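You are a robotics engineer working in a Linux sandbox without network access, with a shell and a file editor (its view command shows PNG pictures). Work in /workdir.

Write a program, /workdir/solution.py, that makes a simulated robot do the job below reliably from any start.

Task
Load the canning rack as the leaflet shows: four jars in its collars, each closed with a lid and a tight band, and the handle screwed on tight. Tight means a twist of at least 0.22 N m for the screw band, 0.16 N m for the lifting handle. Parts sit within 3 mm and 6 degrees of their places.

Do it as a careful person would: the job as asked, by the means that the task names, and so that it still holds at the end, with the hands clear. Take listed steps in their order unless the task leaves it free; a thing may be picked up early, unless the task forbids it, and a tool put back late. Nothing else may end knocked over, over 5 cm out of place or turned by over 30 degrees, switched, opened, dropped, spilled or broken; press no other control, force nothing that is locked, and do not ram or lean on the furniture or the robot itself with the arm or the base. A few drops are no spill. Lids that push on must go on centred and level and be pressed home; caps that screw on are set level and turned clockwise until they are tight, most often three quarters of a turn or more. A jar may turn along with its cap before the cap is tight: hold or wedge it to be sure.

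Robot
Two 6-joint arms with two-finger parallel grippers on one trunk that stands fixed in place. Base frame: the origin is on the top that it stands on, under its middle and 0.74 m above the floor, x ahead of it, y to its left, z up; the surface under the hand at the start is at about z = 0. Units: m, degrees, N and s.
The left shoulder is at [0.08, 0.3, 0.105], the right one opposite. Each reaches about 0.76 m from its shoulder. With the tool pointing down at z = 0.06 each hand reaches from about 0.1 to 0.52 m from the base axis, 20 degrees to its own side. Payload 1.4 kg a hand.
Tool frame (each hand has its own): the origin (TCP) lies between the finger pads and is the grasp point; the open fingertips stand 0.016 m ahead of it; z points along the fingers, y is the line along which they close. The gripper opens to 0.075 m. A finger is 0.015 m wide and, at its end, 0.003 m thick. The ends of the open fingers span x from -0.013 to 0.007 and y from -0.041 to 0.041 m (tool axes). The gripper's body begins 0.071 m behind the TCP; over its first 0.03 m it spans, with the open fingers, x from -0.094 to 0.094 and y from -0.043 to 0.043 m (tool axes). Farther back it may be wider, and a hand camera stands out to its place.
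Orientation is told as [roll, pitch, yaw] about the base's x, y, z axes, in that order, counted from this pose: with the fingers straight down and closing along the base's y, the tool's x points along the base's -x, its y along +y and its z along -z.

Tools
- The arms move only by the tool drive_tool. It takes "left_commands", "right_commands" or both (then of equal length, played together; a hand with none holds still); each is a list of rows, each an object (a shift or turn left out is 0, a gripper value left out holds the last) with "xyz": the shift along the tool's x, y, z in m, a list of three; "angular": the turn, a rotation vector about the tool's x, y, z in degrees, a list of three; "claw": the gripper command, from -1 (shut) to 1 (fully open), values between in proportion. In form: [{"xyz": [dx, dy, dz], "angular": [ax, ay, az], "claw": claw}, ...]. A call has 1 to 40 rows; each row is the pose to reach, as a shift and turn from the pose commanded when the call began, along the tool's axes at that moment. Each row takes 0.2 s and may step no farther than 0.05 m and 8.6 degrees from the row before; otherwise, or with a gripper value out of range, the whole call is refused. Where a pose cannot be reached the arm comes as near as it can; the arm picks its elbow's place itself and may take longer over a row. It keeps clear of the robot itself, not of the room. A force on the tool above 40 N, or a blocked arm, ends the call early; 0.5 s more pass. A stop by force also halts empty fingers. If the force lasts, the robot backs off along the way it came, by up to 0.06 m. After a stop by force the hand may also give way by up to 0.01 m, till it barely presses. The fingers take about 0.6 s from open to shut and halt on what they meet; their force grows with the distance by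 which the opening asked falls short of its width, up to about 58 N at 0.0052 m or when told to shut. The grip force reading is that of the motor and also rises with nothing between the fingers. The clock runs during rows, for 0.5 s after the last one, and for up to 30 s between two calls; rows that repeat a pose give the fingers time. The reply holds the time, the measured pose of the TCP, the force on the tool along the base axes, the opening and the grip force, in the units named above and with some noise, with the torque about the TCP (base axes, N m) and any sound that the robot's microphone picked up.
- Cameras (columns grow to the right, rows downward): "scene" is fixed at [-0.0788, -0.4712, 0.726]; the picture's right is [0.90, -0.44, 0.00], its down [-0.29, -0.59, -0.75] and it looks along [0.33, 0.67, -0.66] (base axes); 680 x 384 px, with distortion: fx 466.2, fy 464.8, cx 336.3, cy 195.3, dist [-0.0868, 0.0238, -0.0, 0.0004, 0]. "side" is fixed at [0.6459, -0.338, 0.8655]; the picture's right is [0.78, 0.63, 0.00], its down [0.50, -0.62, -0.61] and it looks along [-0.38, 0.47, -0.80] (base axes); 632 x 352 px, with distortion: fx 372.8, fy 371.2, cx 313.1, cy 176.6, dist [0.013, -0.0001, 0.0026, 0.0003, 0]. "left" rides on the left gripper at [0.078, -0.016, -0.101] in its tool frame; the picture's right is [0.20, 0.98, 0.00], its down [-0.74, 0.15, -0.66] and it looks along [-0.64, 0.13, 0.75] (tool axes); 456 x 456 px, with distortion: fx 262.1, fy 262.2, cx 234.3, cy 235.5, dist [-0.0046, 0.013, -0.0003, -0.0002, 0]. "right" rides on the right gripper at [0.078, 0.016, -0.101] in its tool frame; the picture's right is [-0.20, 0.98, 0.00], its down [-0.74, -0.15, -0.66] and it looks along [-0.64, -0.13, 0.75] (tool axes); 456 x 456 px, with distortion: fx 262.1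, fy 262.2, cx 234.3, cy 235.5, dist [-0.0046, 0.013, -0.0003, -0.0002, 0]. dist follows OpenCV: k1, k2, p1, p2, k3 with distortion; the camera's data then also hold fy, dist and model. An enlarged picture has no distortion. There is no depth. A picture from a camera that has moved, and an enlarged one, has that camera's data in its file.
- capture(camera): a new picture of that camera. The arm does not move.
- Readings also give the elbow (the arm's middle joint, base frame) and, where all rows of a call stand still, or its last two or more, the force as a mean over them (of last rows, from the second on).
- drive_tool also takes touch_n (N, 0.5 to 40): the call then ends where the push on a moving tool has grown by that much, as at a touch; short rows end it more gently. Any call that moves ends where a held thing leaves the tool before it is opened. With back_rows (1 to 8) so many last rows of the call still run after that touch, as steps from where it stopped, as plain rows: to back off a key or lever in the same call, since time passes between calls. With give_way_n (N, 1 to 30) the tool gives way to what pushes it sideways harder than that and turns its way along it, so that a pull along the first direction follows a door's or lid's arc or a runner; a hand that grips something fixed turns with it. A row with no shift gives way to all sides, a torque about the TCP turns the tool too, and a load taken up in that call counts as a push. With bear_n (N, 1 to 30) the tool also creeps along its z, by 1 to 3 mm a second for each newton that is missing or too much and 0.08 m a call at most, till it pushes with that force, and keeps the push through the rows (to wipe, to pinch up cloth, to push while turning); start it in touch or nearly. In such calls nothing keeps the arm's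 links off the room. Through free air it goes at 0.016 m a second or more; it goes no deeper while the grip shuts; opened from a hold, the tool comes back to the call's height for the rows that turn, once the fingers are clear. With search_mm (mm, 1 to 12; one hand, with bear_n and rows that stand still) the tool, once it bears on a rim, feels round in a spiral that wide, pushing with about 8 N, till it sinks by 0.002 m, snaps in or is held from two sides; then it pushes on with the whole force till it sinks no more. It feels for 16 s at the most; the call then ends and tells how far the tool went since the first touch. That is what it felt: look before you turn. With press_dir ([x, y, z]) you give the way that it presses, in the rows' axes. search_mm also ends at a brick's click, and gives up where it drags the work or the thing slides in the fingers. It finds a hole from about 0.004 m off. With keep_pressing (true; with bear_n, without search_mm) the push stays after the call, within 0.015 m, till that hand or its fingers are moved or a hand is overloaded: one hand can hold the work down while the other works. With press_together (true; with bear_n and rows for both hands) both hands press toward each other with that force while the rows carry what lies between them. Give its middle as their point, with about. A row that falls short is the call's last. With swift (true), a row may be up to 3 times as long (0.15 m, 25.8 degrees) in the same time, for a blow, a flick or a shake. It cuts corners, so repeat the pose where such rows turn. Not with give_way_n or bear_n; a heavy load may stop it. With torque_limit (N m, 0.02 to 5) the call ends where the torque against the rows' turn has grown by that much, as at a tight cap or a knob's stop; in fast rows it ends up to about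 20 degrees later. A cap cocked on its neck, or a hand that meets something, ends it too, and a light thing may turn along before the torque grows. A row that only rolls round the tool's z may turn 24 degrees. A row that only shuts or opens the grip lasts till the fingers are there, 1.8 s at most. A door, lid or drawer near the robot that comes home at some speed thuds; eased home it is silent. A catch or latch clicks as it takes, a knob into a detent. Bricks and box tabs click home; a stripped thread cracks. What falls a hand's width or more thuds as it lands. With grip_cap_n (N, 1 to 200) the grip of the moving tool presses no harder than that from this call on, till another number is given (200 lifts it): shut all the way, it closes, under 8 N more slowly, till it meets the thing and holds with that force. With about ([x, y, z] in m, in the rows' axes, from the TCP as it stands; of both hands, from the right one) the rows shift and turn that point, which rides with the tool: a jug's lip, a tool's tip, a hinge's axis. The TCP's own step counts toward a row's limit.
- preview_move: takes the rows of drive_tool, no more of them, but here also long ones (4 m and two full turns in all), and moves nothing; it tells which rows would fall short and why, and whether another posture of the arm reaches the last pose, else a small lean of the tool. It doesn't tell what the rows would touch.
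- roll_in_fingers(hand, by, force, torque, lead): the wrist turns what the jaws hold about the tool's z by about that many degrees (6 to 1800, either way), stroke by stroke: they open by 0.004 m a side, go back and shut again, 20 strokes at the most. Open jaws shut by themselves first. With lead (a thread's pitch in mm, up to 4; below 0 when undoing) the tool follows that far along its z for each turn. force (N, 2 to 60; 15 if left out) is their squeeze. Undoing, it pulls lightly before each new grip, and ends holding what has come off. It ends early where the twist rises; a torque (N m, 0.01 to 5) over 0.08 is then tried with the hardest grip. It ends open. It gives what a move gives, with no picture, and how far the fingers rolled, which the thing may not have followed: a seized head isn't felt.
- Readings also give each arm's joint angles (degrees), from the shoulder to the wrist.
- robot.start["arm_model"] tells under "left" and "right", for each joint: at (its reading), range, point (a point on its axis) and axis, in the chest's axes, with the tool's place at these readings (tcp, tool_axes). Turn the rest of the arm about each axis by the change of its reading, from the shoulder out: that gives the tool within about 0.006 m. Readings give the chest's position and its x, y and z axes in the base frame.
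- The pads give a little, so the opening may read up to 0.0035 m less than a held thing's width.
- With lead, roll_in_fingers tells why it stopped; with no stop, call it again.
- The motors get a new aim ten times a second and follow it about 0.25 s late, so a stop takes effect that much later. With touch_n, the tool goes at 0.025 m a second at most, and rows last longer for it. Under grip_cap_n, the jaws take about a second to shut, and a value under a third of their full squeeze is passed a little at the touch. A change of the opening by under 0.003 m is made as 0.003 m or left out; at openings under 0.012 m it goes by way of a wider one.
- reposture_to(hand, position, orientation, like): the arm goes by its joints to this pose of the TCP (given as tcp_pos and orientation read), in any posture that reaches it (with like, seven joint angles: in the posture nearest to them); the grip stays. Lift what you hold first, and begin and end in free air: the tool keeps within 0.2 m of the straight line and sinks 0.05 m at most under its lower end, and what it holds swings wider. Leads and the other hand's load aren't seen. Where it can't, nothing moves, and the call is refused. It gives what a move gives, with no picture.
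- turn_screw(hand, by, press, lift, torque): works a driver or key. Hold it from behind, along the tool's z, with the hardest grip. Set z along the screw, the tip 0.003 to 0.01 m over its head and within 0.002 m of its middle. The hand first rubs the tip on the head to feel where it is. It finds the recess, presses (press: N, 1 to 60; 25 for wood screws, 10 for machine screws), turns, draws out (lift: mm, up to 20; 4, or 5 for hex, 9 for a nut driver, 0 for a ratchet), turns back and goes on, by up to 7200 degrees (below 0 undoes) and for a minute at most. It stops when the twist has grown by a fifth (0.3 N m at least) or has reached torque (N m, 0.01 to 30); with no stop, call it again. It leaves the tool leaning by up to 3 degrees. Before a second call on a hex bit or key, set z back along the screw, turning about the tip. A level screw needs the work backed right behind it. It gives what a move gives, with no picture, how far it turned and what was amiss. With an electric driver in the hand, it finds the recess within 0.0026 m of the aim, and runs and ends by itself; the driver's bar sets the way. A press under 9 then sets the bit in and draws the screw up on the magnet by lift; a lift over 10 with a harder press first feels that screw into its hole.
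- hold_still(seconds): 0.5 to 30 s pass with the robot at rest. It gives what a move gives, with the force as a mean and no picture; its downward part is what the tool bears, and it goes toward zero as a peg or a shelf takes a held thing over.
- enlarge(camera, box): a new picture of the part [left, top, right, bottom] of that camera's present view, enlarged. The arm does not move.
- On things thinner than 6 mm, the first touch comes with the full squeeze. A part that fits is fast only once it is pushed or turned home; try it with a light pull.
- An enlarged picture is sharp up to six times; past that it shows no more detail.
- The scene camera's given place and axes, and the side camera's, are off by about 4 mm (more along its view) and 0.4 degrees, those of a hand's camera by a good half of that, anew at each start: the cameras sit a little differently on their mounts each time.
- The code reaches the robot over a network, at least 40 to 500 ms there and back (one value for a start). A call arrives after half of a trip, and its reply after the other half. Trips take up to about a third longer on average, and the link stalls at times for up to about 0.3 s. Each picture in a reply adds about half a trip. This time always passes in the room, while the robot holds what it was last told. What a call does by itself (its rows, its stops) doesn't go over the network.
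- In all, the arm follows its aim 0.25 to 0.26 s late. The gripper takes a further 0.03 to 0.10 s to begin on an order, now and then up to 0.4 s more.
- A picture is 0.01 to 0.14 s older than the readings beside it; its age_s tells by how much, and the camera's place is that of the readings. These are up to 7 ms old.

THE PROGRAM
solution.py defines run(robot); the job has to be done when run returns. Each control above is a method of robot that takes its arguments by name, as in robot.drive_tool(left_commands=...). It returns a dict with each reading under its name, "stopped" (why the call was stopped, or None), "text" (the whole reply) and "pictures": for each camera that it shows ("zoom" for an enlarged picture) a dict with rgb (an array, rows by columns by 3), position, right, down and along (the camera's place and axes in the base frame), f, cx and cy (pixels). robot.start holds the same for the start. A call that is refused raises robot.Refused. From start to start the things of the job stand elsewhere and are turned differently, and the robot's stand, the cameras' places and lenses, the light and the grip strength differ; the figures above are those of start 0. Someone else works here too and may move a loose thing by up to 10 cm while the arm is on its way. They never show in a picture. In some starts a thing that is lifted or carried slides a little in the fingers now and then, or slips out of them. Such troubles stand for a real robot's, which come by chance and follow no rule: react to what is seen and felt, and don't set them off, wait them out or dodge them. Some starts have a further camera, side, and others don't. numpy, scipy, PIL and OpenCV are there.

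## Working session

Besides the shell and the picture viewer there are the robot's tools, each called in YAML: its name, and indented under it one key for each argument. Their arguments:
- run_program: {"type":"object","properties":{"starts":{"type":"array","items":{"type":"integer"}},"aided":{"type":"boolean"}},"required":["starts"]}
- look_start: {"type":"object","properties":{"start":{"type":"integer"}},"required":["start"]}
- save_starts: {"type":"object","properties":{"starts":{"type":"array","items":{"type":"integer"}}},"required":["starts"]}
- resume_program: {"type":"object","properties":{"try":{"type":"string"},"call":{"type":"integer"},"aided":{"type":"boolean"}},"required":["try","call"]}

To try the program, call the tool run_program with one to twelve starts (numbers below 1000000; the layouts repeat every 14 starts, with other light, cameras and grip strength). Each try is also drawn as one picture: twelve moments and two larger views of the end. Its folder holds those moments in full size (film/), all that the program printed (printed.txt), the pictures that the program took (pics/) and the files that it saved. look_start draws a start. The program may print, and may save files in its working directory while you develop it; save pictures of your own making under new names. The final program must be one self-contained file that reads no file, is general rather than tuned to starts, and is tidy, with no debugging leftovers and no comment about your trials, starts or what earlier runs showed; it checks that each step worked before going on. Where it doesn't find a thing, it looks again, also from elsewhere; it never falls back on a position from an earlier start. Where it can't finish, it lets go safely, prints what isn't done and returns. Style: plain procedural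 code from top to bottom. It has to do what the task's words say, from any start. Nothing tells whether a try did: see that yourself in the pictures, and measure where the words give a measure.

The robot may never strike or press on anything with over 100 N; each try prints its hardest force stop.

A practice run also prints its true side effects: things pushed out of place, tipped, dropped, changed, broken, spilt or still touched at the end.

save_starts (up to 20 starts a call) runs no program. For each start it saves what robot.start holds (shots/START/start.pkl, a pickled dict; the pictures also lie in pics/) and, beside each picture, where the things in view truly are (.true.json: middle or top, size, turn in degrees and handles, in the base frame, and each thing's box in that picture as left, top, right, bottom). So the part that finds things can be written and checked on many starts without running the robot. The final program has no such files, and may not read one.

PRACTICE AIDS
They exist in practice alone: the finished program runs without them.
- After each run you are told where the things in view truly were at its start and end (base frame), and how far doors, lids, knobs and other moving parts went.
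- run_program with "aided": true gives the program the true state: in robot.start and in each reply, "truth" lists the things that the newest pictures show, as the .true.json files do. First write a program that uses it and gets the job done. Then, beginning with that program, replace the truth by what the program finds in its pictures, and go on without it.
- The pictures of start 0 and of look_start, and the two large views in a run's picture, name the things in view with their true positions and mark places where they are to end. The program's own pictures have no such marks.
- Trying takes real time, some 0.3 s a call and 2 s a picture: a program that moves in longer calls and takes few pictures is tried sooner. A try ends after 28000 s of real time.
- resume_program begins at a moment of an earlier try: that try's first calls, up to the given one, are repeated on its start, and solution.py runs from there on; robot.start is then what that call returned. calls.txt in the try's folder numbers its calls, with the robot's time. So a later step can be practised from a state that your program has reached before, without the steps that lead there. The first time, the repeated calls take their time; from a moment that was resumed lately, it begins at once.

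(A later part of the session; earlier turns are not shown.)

```bash
cd /workdir; cat src/p3_motion.py src/p4_map.py
```

```text
# ---------------------------------------------------------------- moving and looking

def make_arms(robot):
    """Each arm's state; the latest reply is shared between them."""
    reply = dict(robot.start)
    views = {hand: make_view(robot.start["pictures"][hand], None) for hand in HANDS}
    return {hand: {"robot": robot, "hand": hand, "errors": np.zeros(17), "reply": reply, "lens": view["lens"],
                   "pixels": np.array(view["rgb"].shape[1::-1]), "held": None} for hand, view in views.items()}


def reading(arm, name):
    return arm["reply"][arm["hand"] + "_" + name]


def tcp_pose(arm):
    return true_pose(arm["hand"], arm["errors"], read_pose(arm["reply"], arm["hand"]))


def joints_now(arm):
    return inverse(arm["hand"], read_pose(arm["reply"], arm["hand"]))


def reaches(arm, pose, room=0.02):
    return joint_room(joints_for(arm, pose)) > room


def within_reach(arm, pose):
    """The pose, shifted toward the middle of the arm's range by as much as it needs."""
    direction, distance = bearing(arm["hand"], pose[0])
    step = 0.005 * np.sign(0.28 - distance) * np.array([np.cos(direction), np.sin(direction), 0])
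    shifted = [(pose[0] + count * step, pose[1]) for count in range(int(abs(0.28 - distance) / 0.005) + 1)]
    return next((each for each in shifted if reaches(arm, each, 0.05)), shifted[-1])


def drive(arm, rows, **options):
    arm["reply"].update(arm["robot"].drive_tool(**{arm["hand"] + "_commands": rows}, **options))
    return arm["reply"]["stopped"]


def row_to(start, pose):
    """The drive_tool row that leads from one pose to another."""
    return {"xyz": ((pose[0] - start[0]) @ start[1]).tolist(),
            "angular": np.degrees(turn_between(start[1], pose[1]) @ start[1]).tolist()}


def joint_path(corners, step=np.radians(2)):
    path = [corners[0]]
    for a, b in zip(corners, corners[1:]):
        path.extend(np.linspace(a, b, int(np.abs(b - a).max() / step) + 2)[1:])


def follow(arm, corners, stride=0.04, claw=None, **options):
    """Move through these joint angles, easing in and out. Returns why it stopped, or None."""
    path = joint_path([joints_now(arm)] + list(corners))
    poses = [forward(arm["hand"], q) for q in path]
    steps = [max(np.linalg.norm(b[0] - a[0]) / stride, np.linalg.norm(turn_between(a[1], b[1])) / np.radians(7.8))
             for a, b in zip(poses, poses[1:])]
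    progress = np.r_[0, np.cumsum(steps)]
    ease = min(0.5, progress[-1] / 3)
    marks = np.r_[np.linspace(ease, progress[-1] - ease, int(progress[-1] - 2 * ease) + 2), progress[-1]]
    poses = [forward(arm["hand"], [np.interp(mark, progress, angle) for angle in path.T]) for mark in marks]
    start = forward(arm["hand"], path[0])
    while poses:
        batch, poses = poses[:40], poses[40:]
        rows = [row_to(start, pose) for pose in batch]
        stopped = drive(arm, rows if claw is None else [{**row, "claw": claw} for row in rows], **options)
        if stopped:
            return stopped
        start = batch[-1]
    return None


def slide(arm, pose, stride=0.02, **options):
    """Move in a straight line to a pose near by. Returns why it stopped, or None."""
    start = tcp_pose(arm)
    spin = turn_between(start[1], pose[1])
    parts = np.linspace(0, 1, int(np.linalg.norm(pose[0] - start[0]) / 0.02) + 2)[1:]
    corners = [joints_for(arm, (start[0] + part * (pose[0] - start[0]), turn(part * spin) @ start[1])) for part in parts]
    return follow(arm, corners, stride, **options)


def settle(arm, pose, within=0.0007, tries=4):
    """Work the joints' friction out until the TCP rests at the pose or is stopped; returns the distance left."""
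    aim, stopped = forward(arm["hand"], joints_for(arm, pose)), None
    for attempt in range(tries + 1):
        now = read_pose(arm["reply"], arm["hand"])
        gap, twist = np.linalg.norm(aim[0] - now[0]), np.linalg.norm(turn_between(now[1], aim[1]))
        if stopped or attempt == tries or (gap < within and twist < np.radians(0.6)):
            return gap
        if gap > 0.01 or twist > np.radians(4):
            stopped = slide(arm, pose)
        else:
            part = 1 if gap > 0.0025 else 0.7
            stopped = drive(arm, [{name: [part * each for each in values] for name, values in row_to(now, aim).items()}] * 2)


def creep(arm, pose, way, beyond, close=0.005):
    """Move gently in the direction way to a pose and that far beyond, or to a touch. Returns the distance left.

    The joints' friction can feel like a touch, so an early one is tried again, and more firmly unless it is close.
    """
    left, force = np.inf, 6
    for _ in range(4):
        stopped = slide(arm, (pose[0] + beyond * way, pose[1]), touch_n=force)
        before, left = left, (pose[0] - tcp_pose(arm)[0]) @ way
        if not stopped or left < 0.002 or (left < close and before - left < 0.0007):
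            break
        force += 5 * bool(left >= close)
    return left


def claw_for(opening):
    return float(np.clip(2 * opening / OPENING - 1, -1, 1))


def set_fingers(arm, opening, **options):
    drive(arm, [{"claw": claw_for(opening)}] * 2, **options)


def camera_pose(arm):
    return compose(tcp_pose(arm), camera_mount(arm["hand"], arm["errors"]))


def look(arm, box=None):
    """A new view from the hand's camera, of the whole picture or of an enlarged box."""
    robot, hand = arm["robot"], arm["hand"]
    if box is None:
        picture = robot.capture(camera=hand)["pictures"][hand]
    else:
        picture = robot.enlarge(camera=hand, box=[int(value) for value in box])["pictures"]["zoom"]
    return {**make_view(picture, camera_pose(arm)), "hand": hand, "read": read_pose(arm["reply"], hand),
            "opening": reading(arm, "gripper_width"), "held": arm["held"]}


def look_at(arm, point, half):
    """An enlarged view of what lies within half of a point."""
    whole = {"lens": arm["lens"], "dist": np.zeros(5), "pose": camera_pose(arm)}
    size = np.clip(arm["lens"][0, 0] * half / (np.asarray(point) - whole["pose"][0]).dot(whole["pose"][1][:, 2]), 40, 220)
    middle = np.clip(project(whole, point), size, arm["pixels"] - size)
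    return look(arm, np.r_[middle - size, middle + size])


def looking_pose(arm, point, height, lean, twist=0.0, off=np.radians(20)):
    """The pose at this height from which the camera has the point that far off the fingers' direction."""
    axes = tool_axes(bearing(arm["hand"], point)[0], lean) @ turn(UP * twist)
    sight, camera = axes @ [-np.sin(off), 0, np.cos(off)], axes @ (CAMERA_PLACE * [1, 0, 1])
    return point - camera + sight * (height + camera[2] - point[2]) / sight[2], axes


# ---------------------------------------------------------------- what stands where

MAP_STEP = 0.005
MAP_GRID = level_grid([0.3, 0, 0], 1.05, MAP_STEP)[100:-100]
POT_OVERHANG, POT_HEIGHT = 0.035, 0.168  # a pot's rim stands out over the patch of bench that it covers
WALL_GAP = 0.06  # a wall may stand this far beyond either end of the bench


def map_value(layer, points):
    cells = (np.asarray(points)[..., :2] - MAP_GRID[0, 0, :2]) / MAP_STEP
    return ndimage.map_coordinates(layer, np.moveaxis(cells, -1, 0), order=1, mode="nearest")


def distance_to(cells):
    return MAP_STEP * ndimage.distance_transform_edt(~cells) if cells.any() else np.ones(cells.shape)


def bare_cells(view, colours):
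    """The map's cells in which this view sees the bare bench."""
    sight = MAP_GRID - view["pose"][0]
    steep = np.hypot(sight[..., 0], sight[..., 1]) < np.tan(np.radians(66)) * view["pose"][0][2]
    return steep & lookup(view, ndimage.binary_opening(colours["wood"], iterations=2), MAP_GRID)


def draw_map(world):
    """Distances to tall and to low obstacles, and to pots.

    Tall is what lies off the bench or covers much of it; if it is on the bench and narrow, it may be a pot.
    """
    labels = ndimage.label(world["bare"])[0]
    sizes = np.bincount(labels.ravel())[labels] * world["bare"]
    bench = np.zeros(labels.shape, np.uint8)
    cv2.fillConvexPoly(bench, cv2.convexHull(np.argwhere(sizes > 0.1 * sizes.max())[:, ::-1].astype(np.int32)), 1)
    own = np.zeros(labels.shape, bool)
    for centre in [arm_base(hand) for hand in HANDS] + [np.zeros(3)]:
        own |= np.linalg.norm(MAP_GRID - centre, axis=2) < 0.13
    covered = (sizes < 40) & ~own
    if world["rack"] is None:
        covered &= bench == 0
    else:
        covered &= np.abs((MAP_GRID - world["rack"][0]) @ world["rack"][1]).max(2) > PLATE_HALF + 0.015
    to_bulk = distance_to(distance_to(~covered) > 0.06)
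    tall = covered & (to_bulk < 0.085)
    for part in world["parts"]:
        near = np.linalg.norm(MAP_GRID - at_height(middle_of(part), 0), axis=2) < (0.065 if part["kind"] == "handle" else 0.04)
        tall &= ~near | (to_bulk < 0.055)
        covered &= ~near | (part["kind"] == "lid")
    world["to_tall"] = distance_to(tall) - distance_to(~tall)
    world["to_low"] = distance_to(ndimage.binary_opening(covered, iterations=2))
    standing = ndimage.binary_opening(tall & (bench > 0), iterations=6)
    wide = ndimage.binary_opening(standing, np.ones((1, int(0.35 / MAP_STEP))))
    world["to_pot"] = distance_to(standing & (distance_to(wide) > 0.07)) - POT_OVERHANG
    world["walls"] = MAP_GRID[bench > 0, 1].min(initial=0) - WALL_GAP, MAP_GRID[bench > 0, 1].max(initial=0) + WALL_GAP


def middle_of(part):
    return part["place"] + part["axis"] * LENGTH.get(part["kind"], 0) / 2


def apart(a, b):
    return np.hypot(*(np.asarray(a) - b)[:2])


def over_rack(world, point, margin=0.0):
    return np.abs(((point - world["rack"][0]) @ world["rack"][1])[:2]).max() < PLATE_HALF + margin


def clashes(a, b):
    """Whether two sightings must be of one and the same thing."""
    kinds = {a["kind"], b["kind"]}
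    return apart(middle_of(a), middle_of(b)) < (0.04 if "handle" not in kinds or len(kinds) == 1 else 0.025)


def is_gone(view, colours, part):
    """Whether the view shows the part's place well, and no such part in it."""
    around = part["place"] + circle(0.03, 8) + UP * 0.02
    if np.linalg.norm(part["place"] - view["pose"][0]) > 0.36 or not lookup(view, ~hand_mask(view), around).all():
        return False
    if part["kind"] in LENGTH:
        along = np.linspace(0, LENGTH[part["kind"]], 8)[:, None] * part["axis"]
        return share(view, colours["wood"], part["place"], along) > 0.6
    top = circle(RADIUS[part["kind"]] - 0.005, 12) + UP * 0.8 * HEIGHT[part["kind"]]
    other = colours["wood"] | colours["grey"] if part["kind"] == "lid" else colours["wood"]
    return share(view, other, part["place"], top) > 0.8 and not has_colour(view, colours, part["kind"], part["place"])


def colours_in(world, view):
    return colours_of(view, world["chroma"][view["hand"]])


def note_parts(world, view):
    """Bring the list of loose parts up to date with what this view shows."""
    colours = colours_in(world, view)
    parts = [part for part in world["parts"] if not is_gone(view, colours, part)]
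    eye = view["pose"][0]
    sought = [kind for kind in COLOURS if kind.split()[-1] in left_to_do(world) and (kind in UNDER or TURNED[kind] in world["lost"])]
    standing = find_round_parts(view, colours, sought)
    fallen = find_fallen_jars(view, colours, standing) if "jar" in sought else []
    for part in standing + fallen + find_handle(view, colours):
        middle = middle_of(part)
        behind_load = any(top != "collar" for top in world["load"]) and over_rack(
            world, middle + (eye - middle) * (0.07 - middle[2]) / (eye[2] - middle[2]), 0.01)
        bench_around = map_value(world["bare"] * 1.0, middle + circle(0.05, 24)).mean()
        if over_rack(world, middle) or behind_load or bench_around < (0.4 if part["kind"] == "lid" else 0.25):
            continue
        unusual = part["kind"] not in SEAT or (part["kind"] == "lid" and middle[2] < PEDESTAL_TOP / 2)
        part["merit"] = part["score"] * min(1, 0.3 / np.linalg.norm(middle - eye)) * (0.85 if unusual else 1)
        if all(part["merit"] > other["merit"] for other in parts if clashes(part, other)):
            parts = [other for other in parts if not clashes(part, other)] + [part]
    world["parts"] = parts


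def note_bench(world, view):
    world["bare"] |= bare_cells(view, colours_in(world, view))


def forget(world, part):
    world["parts"] = [other for other in world["parts"] if other is not part]


def slot_foot(world, slot, kind):
    return collar_places(world["rack"])[slot] + UP * SEAT[kind]


# ---------------------------------------------------------------- keeping clear

def hand_balls(hand, opening):
    """Balls (x, y, z, radius) that cover the hand, in the tool frame."""
    balls = [[x, y, -0.076, 0.017] for x in (-0.084, -0.046, -0.008) for y in (-0.032, 0, 0.032)]
    balls += [[-0.044, 0, z, 0.032] for z in (-0.11, -0.15, -0.19)]
    balls += [[0.076, -0.016 * SIDE[hand], -0.108, 0.024], [0.04, 0, -0.125, 0.02], [0.0, 0, -0.125, 0.02]]
    for part in np.linspace(0, 1, 7):
        radius = 0.002 + 0.012 * part
        for x in np.linspace(-0.006 - 0.078 * part, 0.007 - radius, 2 + int(3 * part)):
            balls += [[x, side * (opening / 2 + radius), 0.014 - 0.072 * part, radius] for side in (-1, 1)]
    return np.array(balls)


def part_balls(part):
    """Balls that cover the underside of a part."""
    if part["kind"] == "handle":
        return np.array([[*(part["place"] + part["axis"] * along), radius] for along, radius in
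                         ((0.007, 0.01), (0.03, 0.006), (0.05, 0.006), (0.07, 0.006), (0.097, 0.016))])
    across = unit(np.cross(part["axis"], [0, 1, 0.01]))
    frame = np.array([across, np.cross(part["axis"], across), part["axis"]])
    return np.c_[part["place"] + (circle(RADIUS[part["kind"]] - 0.006, 8) + UP * 0.006) @ frame, np.full(8, 0.006)]


def moved_part(pose, part):
    return {**part, "place": pose[0] + pose[1] @ part["place"], "axis": pose[1] @ part["axis"]}


def tool_balls(arm, opening=None, held=None):
    balls = hand_balls(arm["hand"], reading(arm, "gripper_width") if opening is None else opening)
    held = held or arm["held"]
    return balls if held is None else np.r_[balls, part_balls(held)]


def arm_balls(arm, q, balls):
    """The tool's balls, then the wrist motor's, then eight for the arm's links, in the base frame."""
    hand = arm["hand"]
    position, axes = true_pose(hand, arm["errors"], forward(hand, q))
    q = q + arm["errors"][:6]
    wrist = position - axes @ WRIST_TO_TCP
    motor = wrist + axes @ turn(-UP * q[5]) @ [-0.052, 0, -0.016]
    swing = turn(UP * q[0])
    shoulder = arm_base(hand) + arm["errors"][8:11] + swing @ [SHOULDER_OUT, 0, SHOULDER_UP]
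    elbow = shoulder + swing @ [np.sin(q[1]), 0, np.cos(q[1])] * UPPER_ARM
    knuckle = wrist - swing @ [np.sin(q[1:4].sum()), 0, np.cos(q[1:4].sum())] * WRIST_LINK
    links = np.r_[np.linspace(knuckle, elbow, 4), np.linspace(elbow, shoulder, 5)[1:]]
    return np.r_[np.c_[position + balls[:, :3] @ axes.T, balls[:, 3]], [[*motor, 0.048]], np.c_[links, np.full(8, 0.048)]]


def other_arm(world, arm):
    return world["arms"]["left" if arm["hand"] == "right" else "right"]


def obstacles_for(world, arm, spare=None, parked=False):
    """Posts (x, y, radius, top) for all but what stands at the point spare, and the other arm's balls."""
    posts = [[0, 0, 0.05, 1]] + [[*arm_base(hand)[:2], 0.05, 0.15] for hand in HANDS]
    for part in world["parts"]:
        if spare is not None and apart(middle_of(part), spare) < 0.025:
            continue
        if part["kind"] == "handle":
            posts += [[x, y, radius, z + radius] for x, y, z, radius in part_balls(part)]
        else:
            posts.append([*middle_of(part)[:2], RADIUS[part["kind"]], part["place"][2] + HEIGHT[part["kind"]]])
    if world["rack"] is not None:
        tall = SEAT["handle"] + HANDLE_LENGTH + THREAD_TRAVEL
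        rack = [[*world["rack"][0][:2], 0.016, tall if world["handle_on"] else STUD_TOP]]
        for place, top in zip(collar_places(world["rack"]), world["load"]):
            rack += [[*place[:2], 0.046, PLATE_TOP], [*place[:2], RADIUS["collar"], HEIGHT["collar"]],
                     [*place[:2], RADIUS["jar"], SEAT[top] + HEIGHT[top]]]
        posts += [post for post in rack if spare is None or apart(post[:2], spare[:2]) > 0.02]
    other = other_arm(world, arm)
    q = joints_for(other, parking_pose(world, other)) if parked else joints_now(other)
    return np.array(posts), arm_balls(other, q, tool_balls(other))


def ball_gap(a, b):
    return (np.linalg.norm(a[:, None, :3] - b[:, :3], axis=2) - a[:, None, 3] - b[:, 3]).min()


def outside(out, up):
    """The distance from a block, for points that far out from its side and up from its top."""
    return np.hypot(np.maximum(out, 0), np.maximum(up, 0)) + np.minimum(np.maximum(out, up), 0)


def gaps(world, obstacles, balls):
    """The least gaps to the things near by, to the tall things, to the pots, and those that hem the arm in."""
    posts, other = obstacles
    hand, radius = balls[:-8, :3], balls[:-8, 3]
    out = np.linalg.norm(hand[:, None, :2] - posts[:, :2], axis=2) - posts[:, 2]
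    to_posts = outside(out, hand[:, 2:] - posts[:, 3]).min(1)
    to_low = np.maximum(map_value(world["to_low"], hand), hand[:, 2] - 0.008) + 0.005
    to_pot = outside(map_value(world["to_pot"], hand), hand[:, 2] - POT_HEIGHT)
    to_walls = np.minimum(balls[-8:, 1] - world["walls"][0], world["walls"][1] - balls[-8:, 1]) - balls[-8:, 3]
    hemmed = min(ball_gap(balls, other) - 0.015, ball_gap(balls[:-9], np.r_[balls[-4:], FEET]), to_walls.min())
    return *((each - radius).min() for each in (np.minimum(to_posts, to_low), map_value(world["to_tall"], hand), to_pot)), hemmed


def crowding(world, obstacles, balls):
    """A cost that is zero with room to spare and about four at a touch."""
    near, tall, pot, hemmed = gaps(world, obstacles, balls)
    return (4 * max(1 - near / 0.012, 0) ** 2 + 4 * max(1 - hemmed / 0.015, 0) ** 2
            + 2 * max(1 - tall / 0.04, 0) + 3 * max(1 - tall / 0.012, 0) + 2.5 * np.clip(1 - pot / 0.015, 0, 2.5))


def stance(hand, swing, radius, z, lean):
    """A pose given by the degrees that the arm swings outward, its distance from the base, height and lean."""
    direction = SIDE[hand] * np.radians(swing)
    return (arm_base(hand) + [radius * np.cos(direction), radius * np.sin(direction), z],
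            tool_axes(direction, np.radians(lean)))


def drawn_in(arm, pose, radius, z):
    """The pose drawn in to at most that radius and raised to at least that height."""
    direction, distance = bearing(arm["hand"], pose[0])
    position = pose[0] - max(distance - radius, 0) * np.array([np.cos(direction), np.sin(direction), 0])
    return within_reach(arm, (at_height(position, max(position[2], z)), pose[1]))


def ways_round_rack(world, arm, pose):
    """Two lists of poses that lead round the rack to a pose, one on either side of it."""
    centre, heading = at_height(world["rack"][0], pose[0][2]), bearing(arm["hand"], pose[0])[0]
    first, last = (np.arctan2(*(each[0] - centre)[1::-1]) for each in (tcp_pose(arm), pose))
    for sweep in (last - first) % (2 * np.pi) - np.array([0, 2 * np.pi]):
        points = [centre + turn(UP * angle) @ [0.15, 0, 0] for angle in first + np.linspace(0, sweep, int(abs(sweep) / 0.6) + 2)[1:-1]]
        yield [within_reach(arm, (point, turn(UP * (bearing(arm["hand"], point)[0] - heading)) @ pose[1])) for point in points]


def go_to(world, arm, pose, opening=None):
    """Move to a pose in free air by the clearest of a few ways. Returns whether the held part was lost."""
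    obstacles, balls = obstacles_for(world, arm), tool_balls(arm, opening)
    start, goal = joints_now(arm), joints_for(arm, pose)
    ways = [[goal]]
    for radius, z in ((0.3, 0.15), (0.22, 0.17)):
        first, last = (joints_for(arm, drawn_in(arm, each, radius, z)) for each in (tcp_pose(arm), pose))
        ways += [[first, goal], [last, goal], [first, last, goal]]
    first, last = (np.clip(q + np.radians([0, -8, -12, 12, 0, 0]), JOINT_LOW + 0.05, JOINT_HIGH - 0.05) for q in (start, goal))
    ways += [[first, goal], [last, goal], [first, last, goal]]
    if arm["held"]:
        ways += [[joints_for(arm, each) for each in way + [pose]] for way in ways_round_rack(world, arm, pose)]

    def cost(way):
        path = joint_path([start] + way, np.radians(4))
        places = [arm_balls(arm, q, balls) for q in path]
        lengths = [np.linalg.norm(b[:, :3] - a[:, :3], axis=1).max() for a, b in zip(places, places[1:])]
        costs = [crowding(world, obstacles, each) + 20 * max(0.085 - (each[:-8, 2] - each[:-8, 3]).min(), 0) for each in places]
        # Nothing can be got out from between the jars, so a load had better not pass over them.
        risks = [2 * bool(arm["held"] and over_rack(world, each[-10, :3], 0.025)) for each in places[1:]]
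        return np.dot(lengths, 0.5 + np.add(costs[1:], costs[:-1]) / 2 + risks) + 0.3 * max(costs) + 100 * (min(map(joint_room, way)) < 0)

    claw = None if opening is None else claw_for(opening)
    stopped = follow(arm, min(ways, key=cost), 0.03 if arm["held"] else 0.04, claw)
    lost = arm["held"] is not None and not holds(arm)
    if stopped and not lost:
        world["failed"].append(pose)
        raise RuntimeError(f"the {arm['hand']} arm was stopped on its way ({stopped})")
    return lost


def over_bench(world, arm, pose):
    """Whether the hand at this pose is well clear of the walls and of all else that is tall."""
    balls = arm_balls(arm, joints_for(arm, pose), tool_balls(arm))[:-8]
    return (map_value(world["to_tall"], balls[:, :3]) - balls[:, 3]).min() > 0.015


def parking_pose(world, arm):
    """The arm drawn in and swung outward as far as there is room."""
    poses = [stance(arm["hand"], swing, 0.16, 0.17, 10) for swing in (80, 65, 50, 35, 20, 0)]
    return next((pose for pose in poses if over_bench(world, arm, pose)), poses[-1])


def park(world, arm):
    pose = parking_pose(world, arm)
    if np.linalg.norm(tcp_pose(arm)[0] - pose[0]) > 0.05:
        go_to(world, arm, pose)


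def travel(world, arm, pose, opening=None):
    """Park the other arm, then go to a pose."""
    park(world, other_arm(world, arm))
    return go_to(world, arm, pose, opening)
```

```bash
cd /workdir; cat src/p5_calib.py src/p6_survey.py
```

```text
# ---------------------------------------------------------------- calibration

# Usual value and spread of an arm's errors: joint offsets, base tilt, base shift, camera shift, camera turn.
ERROR_UNITS = np.r_[[np.radians(1)] * 8, [0.001] * 6, [np.radians(1)] * 3]
ERROR_MEAN = ERROR_UNITS * [0, -0.1, 0.1, 0, 0, 0, -0.15, -0.7, 0, 0, -0.7, 0, 0, 1, 0, 0, 0]
ERROR_SPREAD = ERROR_UNITS * [0.4, 0.3, 0.4, 2, 1.6, 2.4, 0.2, 0.2, 10, 3, 1, 2.5, 1.5, 1.5, 0.15, 0.15, 0.1]


def fit_errors(sightings, rack, touches=()):
    """The arms' errors and the rack's pose that best explain the sightings, and how badly they do.

    sightings holds for each hand a list of pairs: the read pose, and the rack's pose in the camera.
    touches lists pairs of a hand and a read pose at which its open fingers touched the bench.
    """
    def unpack(values):
        return (dict(zip(sightings, ERROR_MEAN + values[3:].reshape(-1, 17))),
                (rack[0] + [values[0], values[1], 0], turn(UP * values[2]) @ rack[1]))

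    def misfit(values):
        errors, placed = unpack(values)
        terms = [(own - ERROR_MEAN) / ERROR_SPREAD for own in errors.values()]
        terms += [[tip_height(true_pose(hand, errors[hand], read), OPENING) / 0.0005] for hand, read in touches]
        for hand, own in errors.items():
            mount = camera_mount(hand, own)
            for read, seen in sightings[hand]:
                position, axes = compose(compose(true_pose(hand, own, read), mount), seen)
                twist = turn_between(placed[1], axes)
                twist[2] = wrap(4 * twist[2]) / 4
                terms += [(position - placed[0]) / 0.0005, twist / np.radians(0.15)]
        return np.concatenate(terms)

    scale = np.r_[0.01, 0.01, 0.03, np.tile(ERROR_SPREAD, len(sightings))]
    fit = least_squares(misfit, 0 * scale, x_scale=scale, loss="soft_l1", f_scale=2)
    return *unpack(fit.x), np.sqrt(np.mean(fit.fun ** 2))


def calibration_views(arm, centre):
    """Five unlike poses from which the hand's camera sees the rack."""
    least = np.clip(140 * (bearing(arm["hand"], centre)[1] - 0.37), 0, 35)
    return [within_reach(arm, looking_pose(arm, centre, height + least / 1500, np.radians(lean + least),
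                                           np.radians(twist), np.radians(20 - least / 4)))
            for height, lean, twist in ((0.12, 5, 0), (0.115, 0, 75), (0.14, 25, 0), (0.115, 0, -75), (0.105, 0, 0))]


def sight_rack_all_round(world, arm):
    """Sightings of the rack from five poses, or at a pinch four, that agree with each other; else None."""
    sightings = []
    for count in range(15):
        travel(world, arm, calibration_views(arm, world["rack"][0])[count % 5])
        drive(arm, [{}])
        view = look(arm)
        seen = sight_rack(view, world["rack"][0], 0.2, world["rack"], False)
        if seen is None:
            continue
        world["rack"] = levelled(seen)
        sightings = sightings[-4:] + [(view["read"], compose(invert(view["pose"]), seen))]
        for agreeing in [sightings] * (len(sightings) == 5) + list(combinations(sightings, 4)) * (count > 8):
            if fit_errors({arm["hand"]: agreeing}, world["rack"])[2] < 1.5:
                return agreeing
    return None


def feel_bench(world, arm):
    """The read pose at which the open fingers touch a free spot of the bench, or None if they do not."""
    spot = upright("band", free_spot(world, [arm], "band"))
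    cost, pose = best_pose(world, arm, held_by(grip_pose(spot, TOOL_DOWN), spot), spot["place"])
    if cost > 3:
        return None
    travel(world, arm, way_up(arm, pose, "band")[1], OPENING)
    left = lower(arm, raised(pose, -0.008), 0.02, 0.015)
    touch = read_pose(arm["reply"], arm["hand"])
    rise(arm, "band")
    return touch if 0.001 < left < 0.015 else None


def adopt_errors(world, touches=()):
    """Fit the arms' errors and the rack's pose to the sightings. Returns whether they fit well."""
    errors, rack, misfit = fit_errors(world["sightings"], world["rack"], touches)
    if misfit < 1.5:
        world["rack"] = rack
        for hand in HANDS:
            world["arms"][hand]["errors"] = errors[hand]
    return misfit < 1.5


def calibrate(world):
    """Find both arms' errors on the rack. An arm looks anew if the rack was moved since its turn."""
    world["sightings"] = {}
    for hand in sorted(HANDS, key=lambda hand: bearing(hand, world["rack"][0])[1]) * 3:
        found = sight_rack_all_round(world, world["arms"][hand])
        if found:
            world["sightings"][hand] = found
        if len(world["sightings"]) == 2 and adopt_errors(world):
            return True
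    return False


# ---------------------------------------------------------------- surveying the bench

def look_from(world, arm, pose):
    travel(world, arm, pose, OPENING)
    view = look(arm)
    world["views"].append(view)
    if world["calibrated"]:
        note_bench(world, view)
        note_parts(world, view)
    else:
        world["chroma"][arm["hand"]] = bench_chroma([each for each in world["views"] if each["hand"] == arm["hand"]])
        note_bench(world, view)
    draw_map(world)


def survey(world, arm, inner, outer):
    """Look from near the arm's base and from farther out, at these swings; outward only where there is room."""
    stances = [(swing, [(0.15, 0.16, 5)]) for swing in inner]
    stances += [(swing, [(0.33 + min(swing + 45, 0) / 700, 0.17, 10), (0.28, 0.2, 20), (0.22, 0.22, 30)]) for swing in outer]
    for swing, choices in stances:
        poses = [stance(arm["hand"], swing, *choice) for choice in choices]
        poses = [pose for pose in poses if swing <= 0 or over_bench(world, arm, pose)]
        if poses:
            look_from(world, arm, poses[0])


def first_sight_of_rack(world):
    for view in world["views"]:
        seen = sight_rack(view, on_level(view, [[view["lens"][0, 2], view["lens"][1, 2] / 2]], 0)[0], 0.2)
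        if seen:
            yield levelled(seen)


def get_bearings(world):
    """Find the rack, calibrate both arms on it, and map the bench and the loose parts."""
    for shift in (0, 12, -12):
        for arm in world["arms"].values():
            survey(world, arm, [], [shift, shift - 35, shift - 60])
            survey(world, arm, np.add([-75, -38, 0, 25, 50, 75, 100], shift), [])
        seen = list(first_sight_of_rack(world))
        if seen:
            world["rack"] = seen[-1]
            if calibrate(world):
                break
    else:
        raise RuntimeError("the rack was not found")
    world["calibrated"] = True
    world["bare"][:] = False
    for view in world["views"]:
        arm = world["arms"][view["hand"]]
        view["pose"] = compose(true_pose(arm["hand"], arm["errors"], view["read"]), camera_mount(arm["hand"], arm["errors"]))
        note_bench(world, view)
    for view in world["views"]:
        note_parts(world, view)
    draw_map(world)
    touches = []
    for hand, arm in world["arms"].items():
        survey(world, arm, [], [30, 60, 90])
        touch = feel_bench(world, arm)
        touches += [(hand, touch)] if touch else []
    adopt_errors(world, touches)


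def loose_parts(world, kind, count):
    """The likeliest loose parts of a kind, that many at most; the bench is searched again if there are none."""
    for arm, shift in [(arm, shift) for shift in (15, 0, 8) for arm in world["arms"].values()] + [(None, None)]:
        parts = sorted((part for part in world["parts"] if part["kind"].endswith(kind)), key=lambda part: -part["merit"])
        if parts or arm is None:
            return parts[:count]
        world["lost"].add(kind)
        survey(world, arm, np.add([90, 55, 20, -15, -50, -85], shift), np.add([-65, -35, -5, 25, 55, 80], shift))


# ---------------------------------------------------------------- keeping track of the rack

def rack_score(world, view, shifts, twists, slack):
    """How well the view bears out the tops in the four collars, with the rack shifted and twisted."""
    total = 0
    for slot, top in enumerate(world["load"]):
        arm = slot_foot(world, slot, top) - world["rack"][0]
        places = world["rack"][0] + shifts + arm + np.multiply.outer(twists, np.cross(UP, arm))
        total = total + outline_score(view, top, places, UP, slack) / 4
    return total


def track_rack(world, view):
    """Follow a small move of the rack. Returns whether it was seen."""
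    def score(values, slack):
        return rack_score(world, view, values * [0.0015, 0.0015, 0], values[:, 2] * 0.015, slack)

    values, best = climb(score, 3, 2.0)
    if best > 0.2:
        world["rack"] = world["rack"][0] + values * [0.0015, 0.0015, 0], turn(UP * values[2] * 0.015) @ world["rack"][1]
    return best > 0.2


def track_stud(world, view):
    """Find the rack's middle exactly, from the holes round the stud. Returns whether they were seen."""
    place, axes = world["rack"]
    pixels = find_holes(view, place, 0.04)
    if len(pixels) < 4:
        return False
    offsets = ((on_level(view, pixels, PLATE_TOP) - place) @ axes)[:, :2] % HOLE_PITCH - HOLE_PITCH / 2
    agreeing = max((np.linalg.norm(offsets - offset, axis=1) < 0.0015 for offset in offsets), key=sum)
    if agreeing.sum() >= 4:
        world["rack"] = place + axes[:, :2] @ offsets[agreeing].mean(0), axes
    return agreeing.sum() >= 4


def seek_rack(world, view):
    """Search the view widely for the rack with its load. Returns whether it was found."""
    step = 0.002
    grid = level_grid(world["rack"][0], 0.2, step)
    layers = {top: np.array([outline_score(view, top, row + UP * SEAT[top], UP, 2.0) for row in grid.reshape(67, -1, 3)])
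              .reshape(grid.shape[:2]) for top in set(world["load"])}
    choices = []
    for twist in np.radians(np.arange(-44, 45, 2)):
        axes = turn(UP * twist) @ world["rack"][1]
        scores = np.sort([ndimage.shift(layers[top], -place[:2] / step, order=1)
                          for top, place in zip(world["load"], collar_places((np.zeros(3), axes)))], 0)
        best = np.unravel_index(scores.sum(0).argmax(), grid.shape[:2])
        choices.append((scores.sum(0)[best], scores[1][best], grid[best], axes))
    _, third_best, place, axes = max(choices, key=lambda choice: choice[0])
    if third_best < 0.25:
        return False
    world["rack"] = place, axes
    track_rack(world, view)
    return True


def find_rack_again(world, arm):
    """Look for the rack from above, and from round about where it last stood. Returns the view that has it."""
    direction = bearing(arm["hand"], world["rack"][0])[0]
    for offset in np.r_[np.zeros((1, 3)), circle(0.07, 6)] @ turn(UP * direction).T:
        lean = np.radians(np.clip(140 * (bearing(arm["hand"], world["rack"][0] + offset)[1] - 0.22), 15, 45))
        height = 0.19 if world["handle_on"] or (arm["held"] and arm["held"]["kind"] == "handle") else 0.17
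        travel(world, arm, within_reach(arm, looking_pose(arm, world["rack"][0] + offset, height, lean, 0, np.radians(15))))
        view = look(arm)
        if seek_rack(world, view):
            return view
    raise RuntimeError("the rack was lost from sight")
```

```bash
cd /workdir; cat src/p7_carry.py
```

```text
# ---------------------------------------------------------------- choosing grips

LEANS = np.radians([0, 10, -10, 20, 28, 36])
ROLLS = np.radians(np.arange(-112, 113, 16))
COSTLY = 12
DETOUR = {"jar": 2, "lid": 6, "band": 1.5, "handle": 3}  # the cost of setting a part down to grip it anew
# How high over its seat a part may be let go; how far aside and how high it may be seen afterwards.
DROP = {"jar": 0.012, "lid": 0.01, "band": 0.005}
PLAY = {"jar": (0.006, 0.004), "lid": (0.007, 0.006), "band": (0.008, 0.004)}
UNDER = {"jar": "collar", "lid": "jar", "band": "lid"}


def tip_height(pose, opening):
    """The height of the lowest corner of the fingertips."""
    tips = np.concatenate([(FINGER_CORNERS[:4] + [0, opening / 2, 0]) * [1, side, 1] for side in (-1, 1)])
    return pose[0][2] + (tips @ pose[1][2]).min()


def grip_pose(part, axes):
    """The pose with these axes in which a part is gripped, drawn back as far as what lies under it demands."""
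    grip = GRIPS[part["kind"]]
    position = part["place"] + part["axis"] * grip["height"] - axes[:, 2] * grip["ahead"]
    floor = part.get("floor", part["place"][2] if part["place"][2] < 0.005 else 0)
    if part["kind"] == "handle":  # the fingers' slanted edges need room on the shaft
        position += part["axis"] * 0.009 * np.sign(part["axis"] @ axes[:, 0])
    return position + axes[:, 2] * max(floor - tip_height((position, axes), grip["opening"]), 0) / axes[2, 2], axes


def held_by(pose, part, grip=None):
    """The part in the frame of a tool at this pose, whose axes are kept as those that hold it level."""
    return {**moved_part(invert(pose), part), "level": pose[1], "grip": grip or part["kind"]}


def way_up(arm, pose, kind):
    """The highest pose straight above this one that the arm reaches, and the pose to hover at."""
    height = max(HOVER[kind], pose[0][2] + 0.04)
    above = [(at_height(pose[0], z), pose[1]) for z in np.linspace(height, pose[0][2] + 0.035, 7)]
    back = 0.5 * (height - pose[0][2]) * pose[1][:, 2] * [1, 1, 0] / pose[1][2, 2]
    return (next((each for each in above if reaches(arm, each, 0.04)), None),
            within_reach(arm, (at_height(pose[0] + back, height), pose[1])))


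def pose_cost(world, arm, obstacles, pose, held):
    """How crowded and how strained the way down to a pose is, with open fingers and with the part in them."""
    room = joint_room(joints_for(arm, pose))
    above, hover = way_up(arm, pose, held["kind"]) if room > 0.05 else (None, None)
    if above is None:
        return np.inf
    balls = tool_balls(arm, GRIPS[held["kind"]]["opening"], held)
    way = joint_path([joints_for(arm, each) for each in (pose, above, hover)], np.radians(12))
    costs = [crowding(world, obstacles, arm_balls(arm, q, balls)) for q in way[1:]]
    costs.append(crowding(world, obstacles, arm_balls(arm, way[0], hand_balls(arm["hand"], GRIPS[held["kind"]]["opening"]))))
    failures = sum(np.linalg.norm(pose[0] - other[0]) < 0.02 and np.linalg.norm(turn_between(pose[1], other[1])) < 0.5
                   for other in world["failed"])
    return max(costs) + max(1 - room / 0.2, 0) + 0.1 * abs(way[0][5]) + 5 * apart(above[0], hover[0]) + 2 * failures ** 2


def best_pose(world, arm, held, middle):
    """The least cost of having the held part level with its middle at a point, and the pose for that."""
    obstacles = obstacles_for(world, arm, middle, parked=True)
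    yaw = bearing(arm["hand"], middle)[0] - np.arctan2(-held["level"][0, 1], held["level"][1, 1])
    poses = [(middle - axes @ middle_of(held), axes) for axes in (turn(UP * (yaw + roll)) @ held["level"] for roll in ROLLS)]
    return min(((pose_cost(world, arm, obstacles, pose, held), pose) for pose in poses), key=lambda choice: choice[0])


def grip_choices(world, part):
    """For each arm and lean: the arm, the cost of holding an upright part where it is, and the pose."""
    return [(arm, *best_pose(world, arm, held_by(grip_pose(part, tool_axes(0, lean)), part), part["place"]))
            for arm in world["arms"].values() for lean in LEANS]


def next_errand(world, kind, parts, slots):
    """The part to fetch next, the arm and pose to grip it with, and its slot; no slot means: bring it nearer."""
    sources = [grip_choices(world, part) for part in parts]
    targets = [grip_choices(world, upright(kind, slot_foot(world, slot, kind))) for slot in slots]
    leaning = np.tile((LEANS / np.radians(20)) ** 2 + 0.3 * (LEANS != 0), 2)
    errands = {}
    for i, source in enumerate(sources):
        lifting = leaning + [cost for _, cost, _ in source]
        for j, target in enumerate(targets):
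            direct = lifting + leaning + [cost for _, cost, _ in target]
            detour = lifting.min() + min(leaning + [cost for _, cost, _ in target]) + DETOUR[kind]
            best = direct.argmin() if direct.min() <= detour else lifting.argmin()
            errands[i, j] = (min(direct.min(), detour, 1000), lifting[best] - leaning[best], leaning[best],
                             (parts[i], source[best][0], source[best][2], slots[j] if direct.min() <= detour else None))
    pairs = zip(*linear_sum_assignment([[errands[i, j][0] for j in range(len(slots))] for i in range(len(parts))]))
    _, lifting, _, errand = min((errands[pair] for pair in pairs), key=lambda each: each[1] - 0.5 * each[2])
    if lifting > COSTLY:
        forget(world, errand[0])
        raise RuntimeError(f"no {kind} can be gripped without knocking something")
    return errand


def free_spot(world, arms, kind):
    """The roomiest place on the bench that these arms reach well."""
    room = np.minimum.reduce([world["to_low"], world["to_tall"] - 0.05, world["to_pot"] - 0.07])
    for x, y, radius, top in obstacles_for(world, arms[0])[0]:
        room = np.minimum(room, np.hypot(MAP_GRID[..., 0] - x, MAP_GRID[..., 1] - y) - radius - min(top, 0.1) / 3)
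    room = np.minimum(room, 0.09 if kind == "handle" else 0.065)
    for arm in arms:
        distance = np.linalg.norm(MAP_GRID - arm_base(arm["hand"]), axis=2)
        room -= np.maximum(0.12 - MAP_GRID[..., 0], 0)
        room -= 0.4 * np.maximum(distance - 0.41, 0) + 0.02 * np.abs(distance - 0.3) + (distance > 0.5)
    return MAP_GRID[np.unravel_index(room.argmax(), room.shape)]


# ---------------------------------------------------------------- picking up and setting down

def raised(pose, by):
    return pose[0] + UP * by, pose[1]


def holds(arm, grip=None):
    """Whether the fingers stand as far apart as the held part is wide."""
    return abs(reading(arm, "gripper_width") - GRIPS[grip or arm["held"]["grip"]]["width"]) < 0.0045


def rise(arm, kind):
    """Go straight up and on to the hovering height. Returns why it stopped, or None."""
    now = tcp_pose(arm)
    above, hover = way_up(arm, now, kind)
    steps = [] if above is None else [(position, now[1]) for position in np.linspace(now[0], above[0], 4)[1:]]
    return follow(arm, [joints_for(arm, pose) for pose in steps + [hover]], 0.018)


def look_round(world, arm):
    view = look(arm)
    note_bench(world, view)
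    note_parts(world, view)
    draw_map(world)
    return view


def recount_slots(world, arm, kind):
    """Look over the whole rack for parts of this kind that have come to sit in open slots."""
    view = find_rack_again(world, arm)
    for slot in open_slots(world, kind):
        seen = fit_resting(view, upright(kind, set_down_place(world, slot, kind)))
        if seen["score"] > LEAST_SCORE[kind] and has_colour(view, colours_in(world, view), kind, seen["place"]):
            world["load"][slot] = kind


def let_slip(world, arm):
    """The part has left the fingers: open them and see where it went."""
    kind, arm["held"] = arm["held"]["kind"].split()[-1], None
    world["lost"].add(kind)
    set_fingers(arm, OPENING)
    here = at_height(tcp_pose(arm)[0], 0)
    travel(world, arm, within_reach(arm, looking_pose(arm, here, 0.17, np.radians(15))))
    look_round(world, arm)
    if kind in UNDER and over_rack(world, here, 0.05):
        recount_slots(world, arm, kind)


def seen_again(world, arm, part):
    """A loose part as a new look from here has it, or None if it is no longer in its place."""
    forget(world, part)
    view = look_round(world, arm)
    seen = next((other for other in world["parts"] if clashes(part, other)), None) or fit_resting(view, part)
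    same = seen["kind"] in (part["kind"], TURNED.get(part["kind"])) and apart(seen["place"], part["place"]) < 0.012
    return seen if same and seen["score"] > 0.28 else None


def pose_and_clearance(part, axes):
    """The pose that grips a part, and how far above that the fingertips are clear of the part."""
    pose = grip_pose(part, axes)
    top = part["place"][2] + HEIGHT.get(part["kind"], 0.012)
    return pose, top + 0.011 - tip_height(pose, GRIPS[part["kind"]]["opening"])


def close_on(arm, part, axes):
    """Go down from above to a part, correcting the pose by a close look, and grip it. Returns whether it is held."""
    kind, grip = part["kind"], GRIPS[part["kind"]]
    pose, clear = pose_and_clearance(part, axes)
    above, hover = way_up(arm, pose, kind)
    if slide(arm, above or hover, claw=claw_for(grip["opening"])) or slide(arm, raised(pose, clear)):
        return False
    view = look_at(arm, middle_of(part) + UP * 0.7 * HEIGHT.get(kind, 0.012), 0.07 if kind == "handle" else 0.045)
    seen = fit_closely(view, part)
    pose, clear = pose_and_clearance(seen, turn(UP * np.cross(part["axis"], seen["axis"])[2]) @ axes)
    to_bench = tip_height(pose, grip["opening"]) < 0.0045
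    if seen["score"] < 0.25 or settle(arm, raised(pose, clear)) > 0.005:
        return False
    left = creep(arm, pose, -UP, 0.003 * to_bench)
    if left < 0.005:
        settle(arm, raised(pose, (left + 0.0005) * to_bench), 0.0012, 2)
        set_fingers(arm, 0, grip_cap_n=grip["force"])
        if holds(arm, kind):
            arm["held"] = held_by(pose, seen)
        else:
            set_fingers(arm, grip["opening"])
    return arm["held"] is not None


def pick_up(world, arm, part, pose):
    """Grip a loose part and lift it. Returns whether it is in the hand."""
    kind, held, planned = part["kind"], held_by(pose, part), part["axis"]
    travel(world, arm, way_up(arm, pose, kind)[1], OPENING)
    if not over_rack(world, part["place"]):
        part = seen_again(world, arm, part)
    world["failed"].append(pose)
    if part is None or pose_cost(world, arm, obstacles_for(world, arm, middle_of(part)), pose, held) > 2 * COSTLY:
        return False
    gripped = close_on(arm, part, turn(UP * np.cross(planned, part["axis"])[2]) @ pose[1])
    forget(world, part)
    rise(arm, kind)
    if not gripped:
        look_round(world, arm)
    elif holds(arm):
        world["failed"].pop()
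    else:
        let_slip(world, arm)
    return arm["held"] is not None


def measure_held(arm):
    """See where exactly the held part sits in the fingers. Returns whether it is still held level."""
    pose = tcp_pose(arm)
    part = moved_part(pose, arm["held"])
    if part["kind"] == "handle":
        view = {**look_at(arm, middle_of(part), 0.055), "held": None}
        knob = fit_knob(view, part, pose[1].T[:2])
        seen = fit_socket(view, knob if knob["score"] > 0.12 else part, pose[1].T[:2])
    else:
        view = {**look_at(arm, part["place"] + 0.6 * UP * HEIGHT[part["kind"]], 0.045), "held": None}
        seen = fit_held(view, part, pose[1][:, 1])
    if seen["score"] > 0.25:
        arm["held"] = moved_part(invert(pose), seen)
    tilt = np.cross(arm["held"]["level"] @ arm["held"]["axis"], UP)
    if part["kind"] == "handle" or np.linalg.norm(tilt) < np.radians(3):
        return True
    arm["held"]["level"] = turn(tilt) @ arm["held"]["level"]
    return False


def lower(arm, pose, clear, close=0.005):
    """Come to rest that far above a pose, then go down till it touches. Returns the height left."""
    if slide(arm, raised(pose, clear), 0.015) or settle(arm, raised(pose, clear), 0.0005) > 0.005:
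        return np.inf
    return creep(arm, pose, -UP, 0.003, close)


def feel_home(arm, pose):
    """Feel round for the opening with a held part that rests on a rim. Returns the height left."""
    drive(arm, [{}] * 3, bear_n=4, search_mm=4, press_dir=(-UP @ tcp_pose(arm)[1]).tolist())
    drive(arm, [{}] * 8, give_way_n=1)
    return tcp_pose(arm)[0][2] - pose[0][2]


def let_go(arm):
    """Open the fingers and go up. Returns the part as it was left."""
    part = moved_part(tcp_pose(arm), arm["held"])
    arm["held"] = None
    set_fingers(arm, min(GRIPS[part["grip"]]["width"] + 0.016, OPENING))
    rise(arm, part["kind"])
    return part


def set_aside(world, arm, taker):
    """Set the held part down on a free spot of the bench where the arm taker reaches it."""
    held = arm["held"]
    slope = (held["level"] @ held["axis"])[2]
    height = slope * LENGTH.get(held["kind"], 0) / 2 + RADIUS.get(held["kind"], 0.009) * np.sqrt(max(1 - slope ** 2, 0))
    cost, pose = best_pose(world, arm, held, at_height(free_spot(world, [arm, taker], held["kind"]), height))
    if cost > COSTLY:
        cost, pose = best_pose(world, arm, held, at_height(free_spot(world, [arm], held["kind"]), height))
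    above, hover = way_up(arm, pose, held["kind"])
    if travel(world, arm, hover):
        return let_slip(world, arm)
    if (slide(arm, above or hover) or lower(arm, pose, 0.02, 0.012) > 0.02) and holds(arm):
        world["failed"].append(pose)
        rise(arm, held["kind"])
        raise RuntimeError(f"the {held['kind']} could not be set down")
    if not holds(arm):
        return let_slip(world, arm)
    part = let_go(arm)
    part = part if part["kind"] == "handle" else upright(part["kind"], at_height(part["place"], 0))
    world["parts"].append({**part, "merit": 0})
    look_round(world, arm)


def open_slots(world, kind):
    return [slot for slot, top in enumerate(world["load"]) if top == UNDER[kind]]


def set_down_place(world, slot, kind):
    return slot_foot(world, slot, kind) + UP * THREAD_TRAVEL * (kind == "band")


def look_into_slot(world, arm, slot, hover):
    """What is topmost in the slot, seen from beside it so that the held part hides none of it; or None."""
    sides = [within_reach(arm, (hover[0] + side * 0.06 * hover[1][:, 1] - 0.012 * hover[1][:, 0] * [1, 1, 0], hover[1]))
             for side in (-1, 1)]
    obstacles, balls = obstacles_for(world, arm, parked=True), tool_balls(arm)
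    pose = min(sides, key=lambda side: crowding(world, obstacles, arm_balls(arm, joints_for(arm, side), balls))
               - 4 * apart(side[0], world["rack"][0]) - 30 * abs((side[0] - hover[0]) @ hover[1][:, 1]))
    if travel(world, arm, pose):
        return None
    track_rack(world, look(arm))
    top = upright(world["load"][slot], slot_foot(world, slot, world["load"][slot]))
    view = look_at(arm, top["place"] + UP * HEIGHT[top["kind"]], 0.045)
    seen = fit_resting(view, top)
    in_sight = lookup(view, ~hand_mask(view), outline(top["kind"], top["place"], UP, view["pose"][0])[0]).mean()
    return seen if seen["score"] > np.clip(0.4 * in_sight, 0.15, 0.28) else None


def put_in_slot(world, arm, slot):
    """Put the held part into its place in the rack. Returns whether it is seen to sit there."""
    kind, under = arm["held"]["kind"], world["load"][slot]
    seat = set_down_place(world, slot, kind)[2]
    for _ in range(5):
        cost, pose = best_pose(world, arm, arm["held"], set_down_place(world, slot, kind))
        if cost > COSTLY or not holds(arm) or world["load"][slot] != under:
            break
        above, hover = way_up(arm, pose, kind)
        below = look_into_slot(world, arm, slot, hover)
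        if not holds(arm):
            break
        if below is None:
            world["failed"].append(pose)
            recount_slots(world, arm, kind)
            continue
        if slide(arm, hover) or not measure_held(arm):
            continue
        pose = at_height(below["place"], seat) - pose[1] @ arm["held"]["place"], pose[1]
        slide(arm, above)
        left = lower(arm, pose, SEAT[under] + HEIGHT[under] + 0.008 - seat, DROP[kind])
        if kind != "lid" and DROP[kind] <= left < 0.025 and holds(arm):
            left = feel_home(arm, pose)
        if left < DROP[kind] and holds(arm):
            let_go(arm)
            return sits_in_slot(world, arm, slot, upright(kind, at_height(below["place"], seat)))
        world["failed"].append(pose)
        rise(arm, kind)
    if holds(arm):
        set_aside(world, arm, nearer_arm(world, world["rack"][0]))
    else:
        let_slip(world, arm)
    return False


def sits_in_slot(world, arm, slot, part):
    """Check a part that was just let go. One that sits askew is listed as loose, to be taken again."""
    kind = part["kind"]
    view = look_at(arm, part["place"] + UP * HEIGHT[kind], 0.06)
    places = level_grid(part["place"], 0.015, 0.001).reshape(-1, 3)
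    seen = fit_part(view, upright(kind, places[outline_score(view, kind, places, UP, 4).argmax()]), depth=kind != "jar")
    if seen["score"] < 0.25 or not has_colour(view, colours_in(world, view), kind, seen["place"]):
        look_round(world, arm)
        recount_slots(world, arm, kind)
    elif apart(seen["place"], part["place"]) > PLAY[kind][0] or seen["place"][2] > part["place"][2] + PLAY[kind][1]:
        world["parts"].append({**seen, "merit": 2, "floor": (SEAT["jar"] + HEIGHT["jar"] + 0.001) * (kind != "jar")})
    else:
        world["load"][slot] = kind
    return world["load"][slot] == kind


def nearer_arm(world, point):
    return min(world["arms"].values(), key=lambda arm: bearing(arm["hand"], point)[1])


def stand_up(world, jar):
    """Grip a fallen jar with the fingers slanting toward its foot, and set it down on that foot."""
    arm = nearer_arm(world, jar["place"])
    lean = np.radians(np.clip(140 * (bearing(arm["hand"], jar["place"])[1] - 0.37), 0, 35))
    travel(world, arm, within_reach(arm, looking_pose(arm, middle_of(jar), 0.14, lean)), OPENING)
    forget(world, jar)
    look_round(world, arm)
    choices = []
    for jar, arm, slant in product([part for part in world["parts"] if part["kind"] == "fallen jar"],
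                                   world["arms"].values(), (46, 38, 30, 24, -14, -22, -30, -38)):
        toward = -np.sign(slant) * jar["axis"]
        pose = grip_pose(jar, tool_axes(np.arctan2(toward[1], toward[0]), np.radians(slant)))
        lean = np.clip(slant - 90 * np.sign(slant), -42, 52)
        cost = pose_cost(world, arm, obstacles_for(world, arm, middle_of(jar), True), pose, held_by(pose, jar))
        choices.append((cost + (90 - abs(slant - lean)) / 8, jar, arm, pose, lean))
    if choices:
        cost, jar, arm, pose, lean = min(choices, key=lambda choice: choice[0])
        if cost > COSTLY:
            raise RuntimeError("a fallen jar is out of reach")
        if pick_up(world, arm, jar, pose):
            arm["held"].update(kind="jar", level=tool_axes(0, np.radians(lean)))
            set_aside(world, arm, nearer_arm(world, world["rack"][0]))


def fill_slot(world, kind):
    """Fetch one part of this kind and put it into the rack, or at least nearer to it."""
    slots = open_slots(world, kind)
    parts = loose_parts(world, kind, len(slots))
    if not parts:
        raise RuntimeError(f"no further {kind} was found")
    fallen = [part for part in parts if part["kind"] == "fallen jar"]
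    if fallen:
        return stand_up(world, fallen[0])
    part, arm, pose, slot = next_errand(world, kind, parts, slots)
    if not pick_up(world, arm, part, pose):
        return
    if arm["held"]["kind"] != kind:
        turn_over(world, arm)
    elif slot is None:
        set_aside(world, arm, nearer_arm(world, world["rack"][0]))
    else:
        put_in_slot(world, arm, slot)
```

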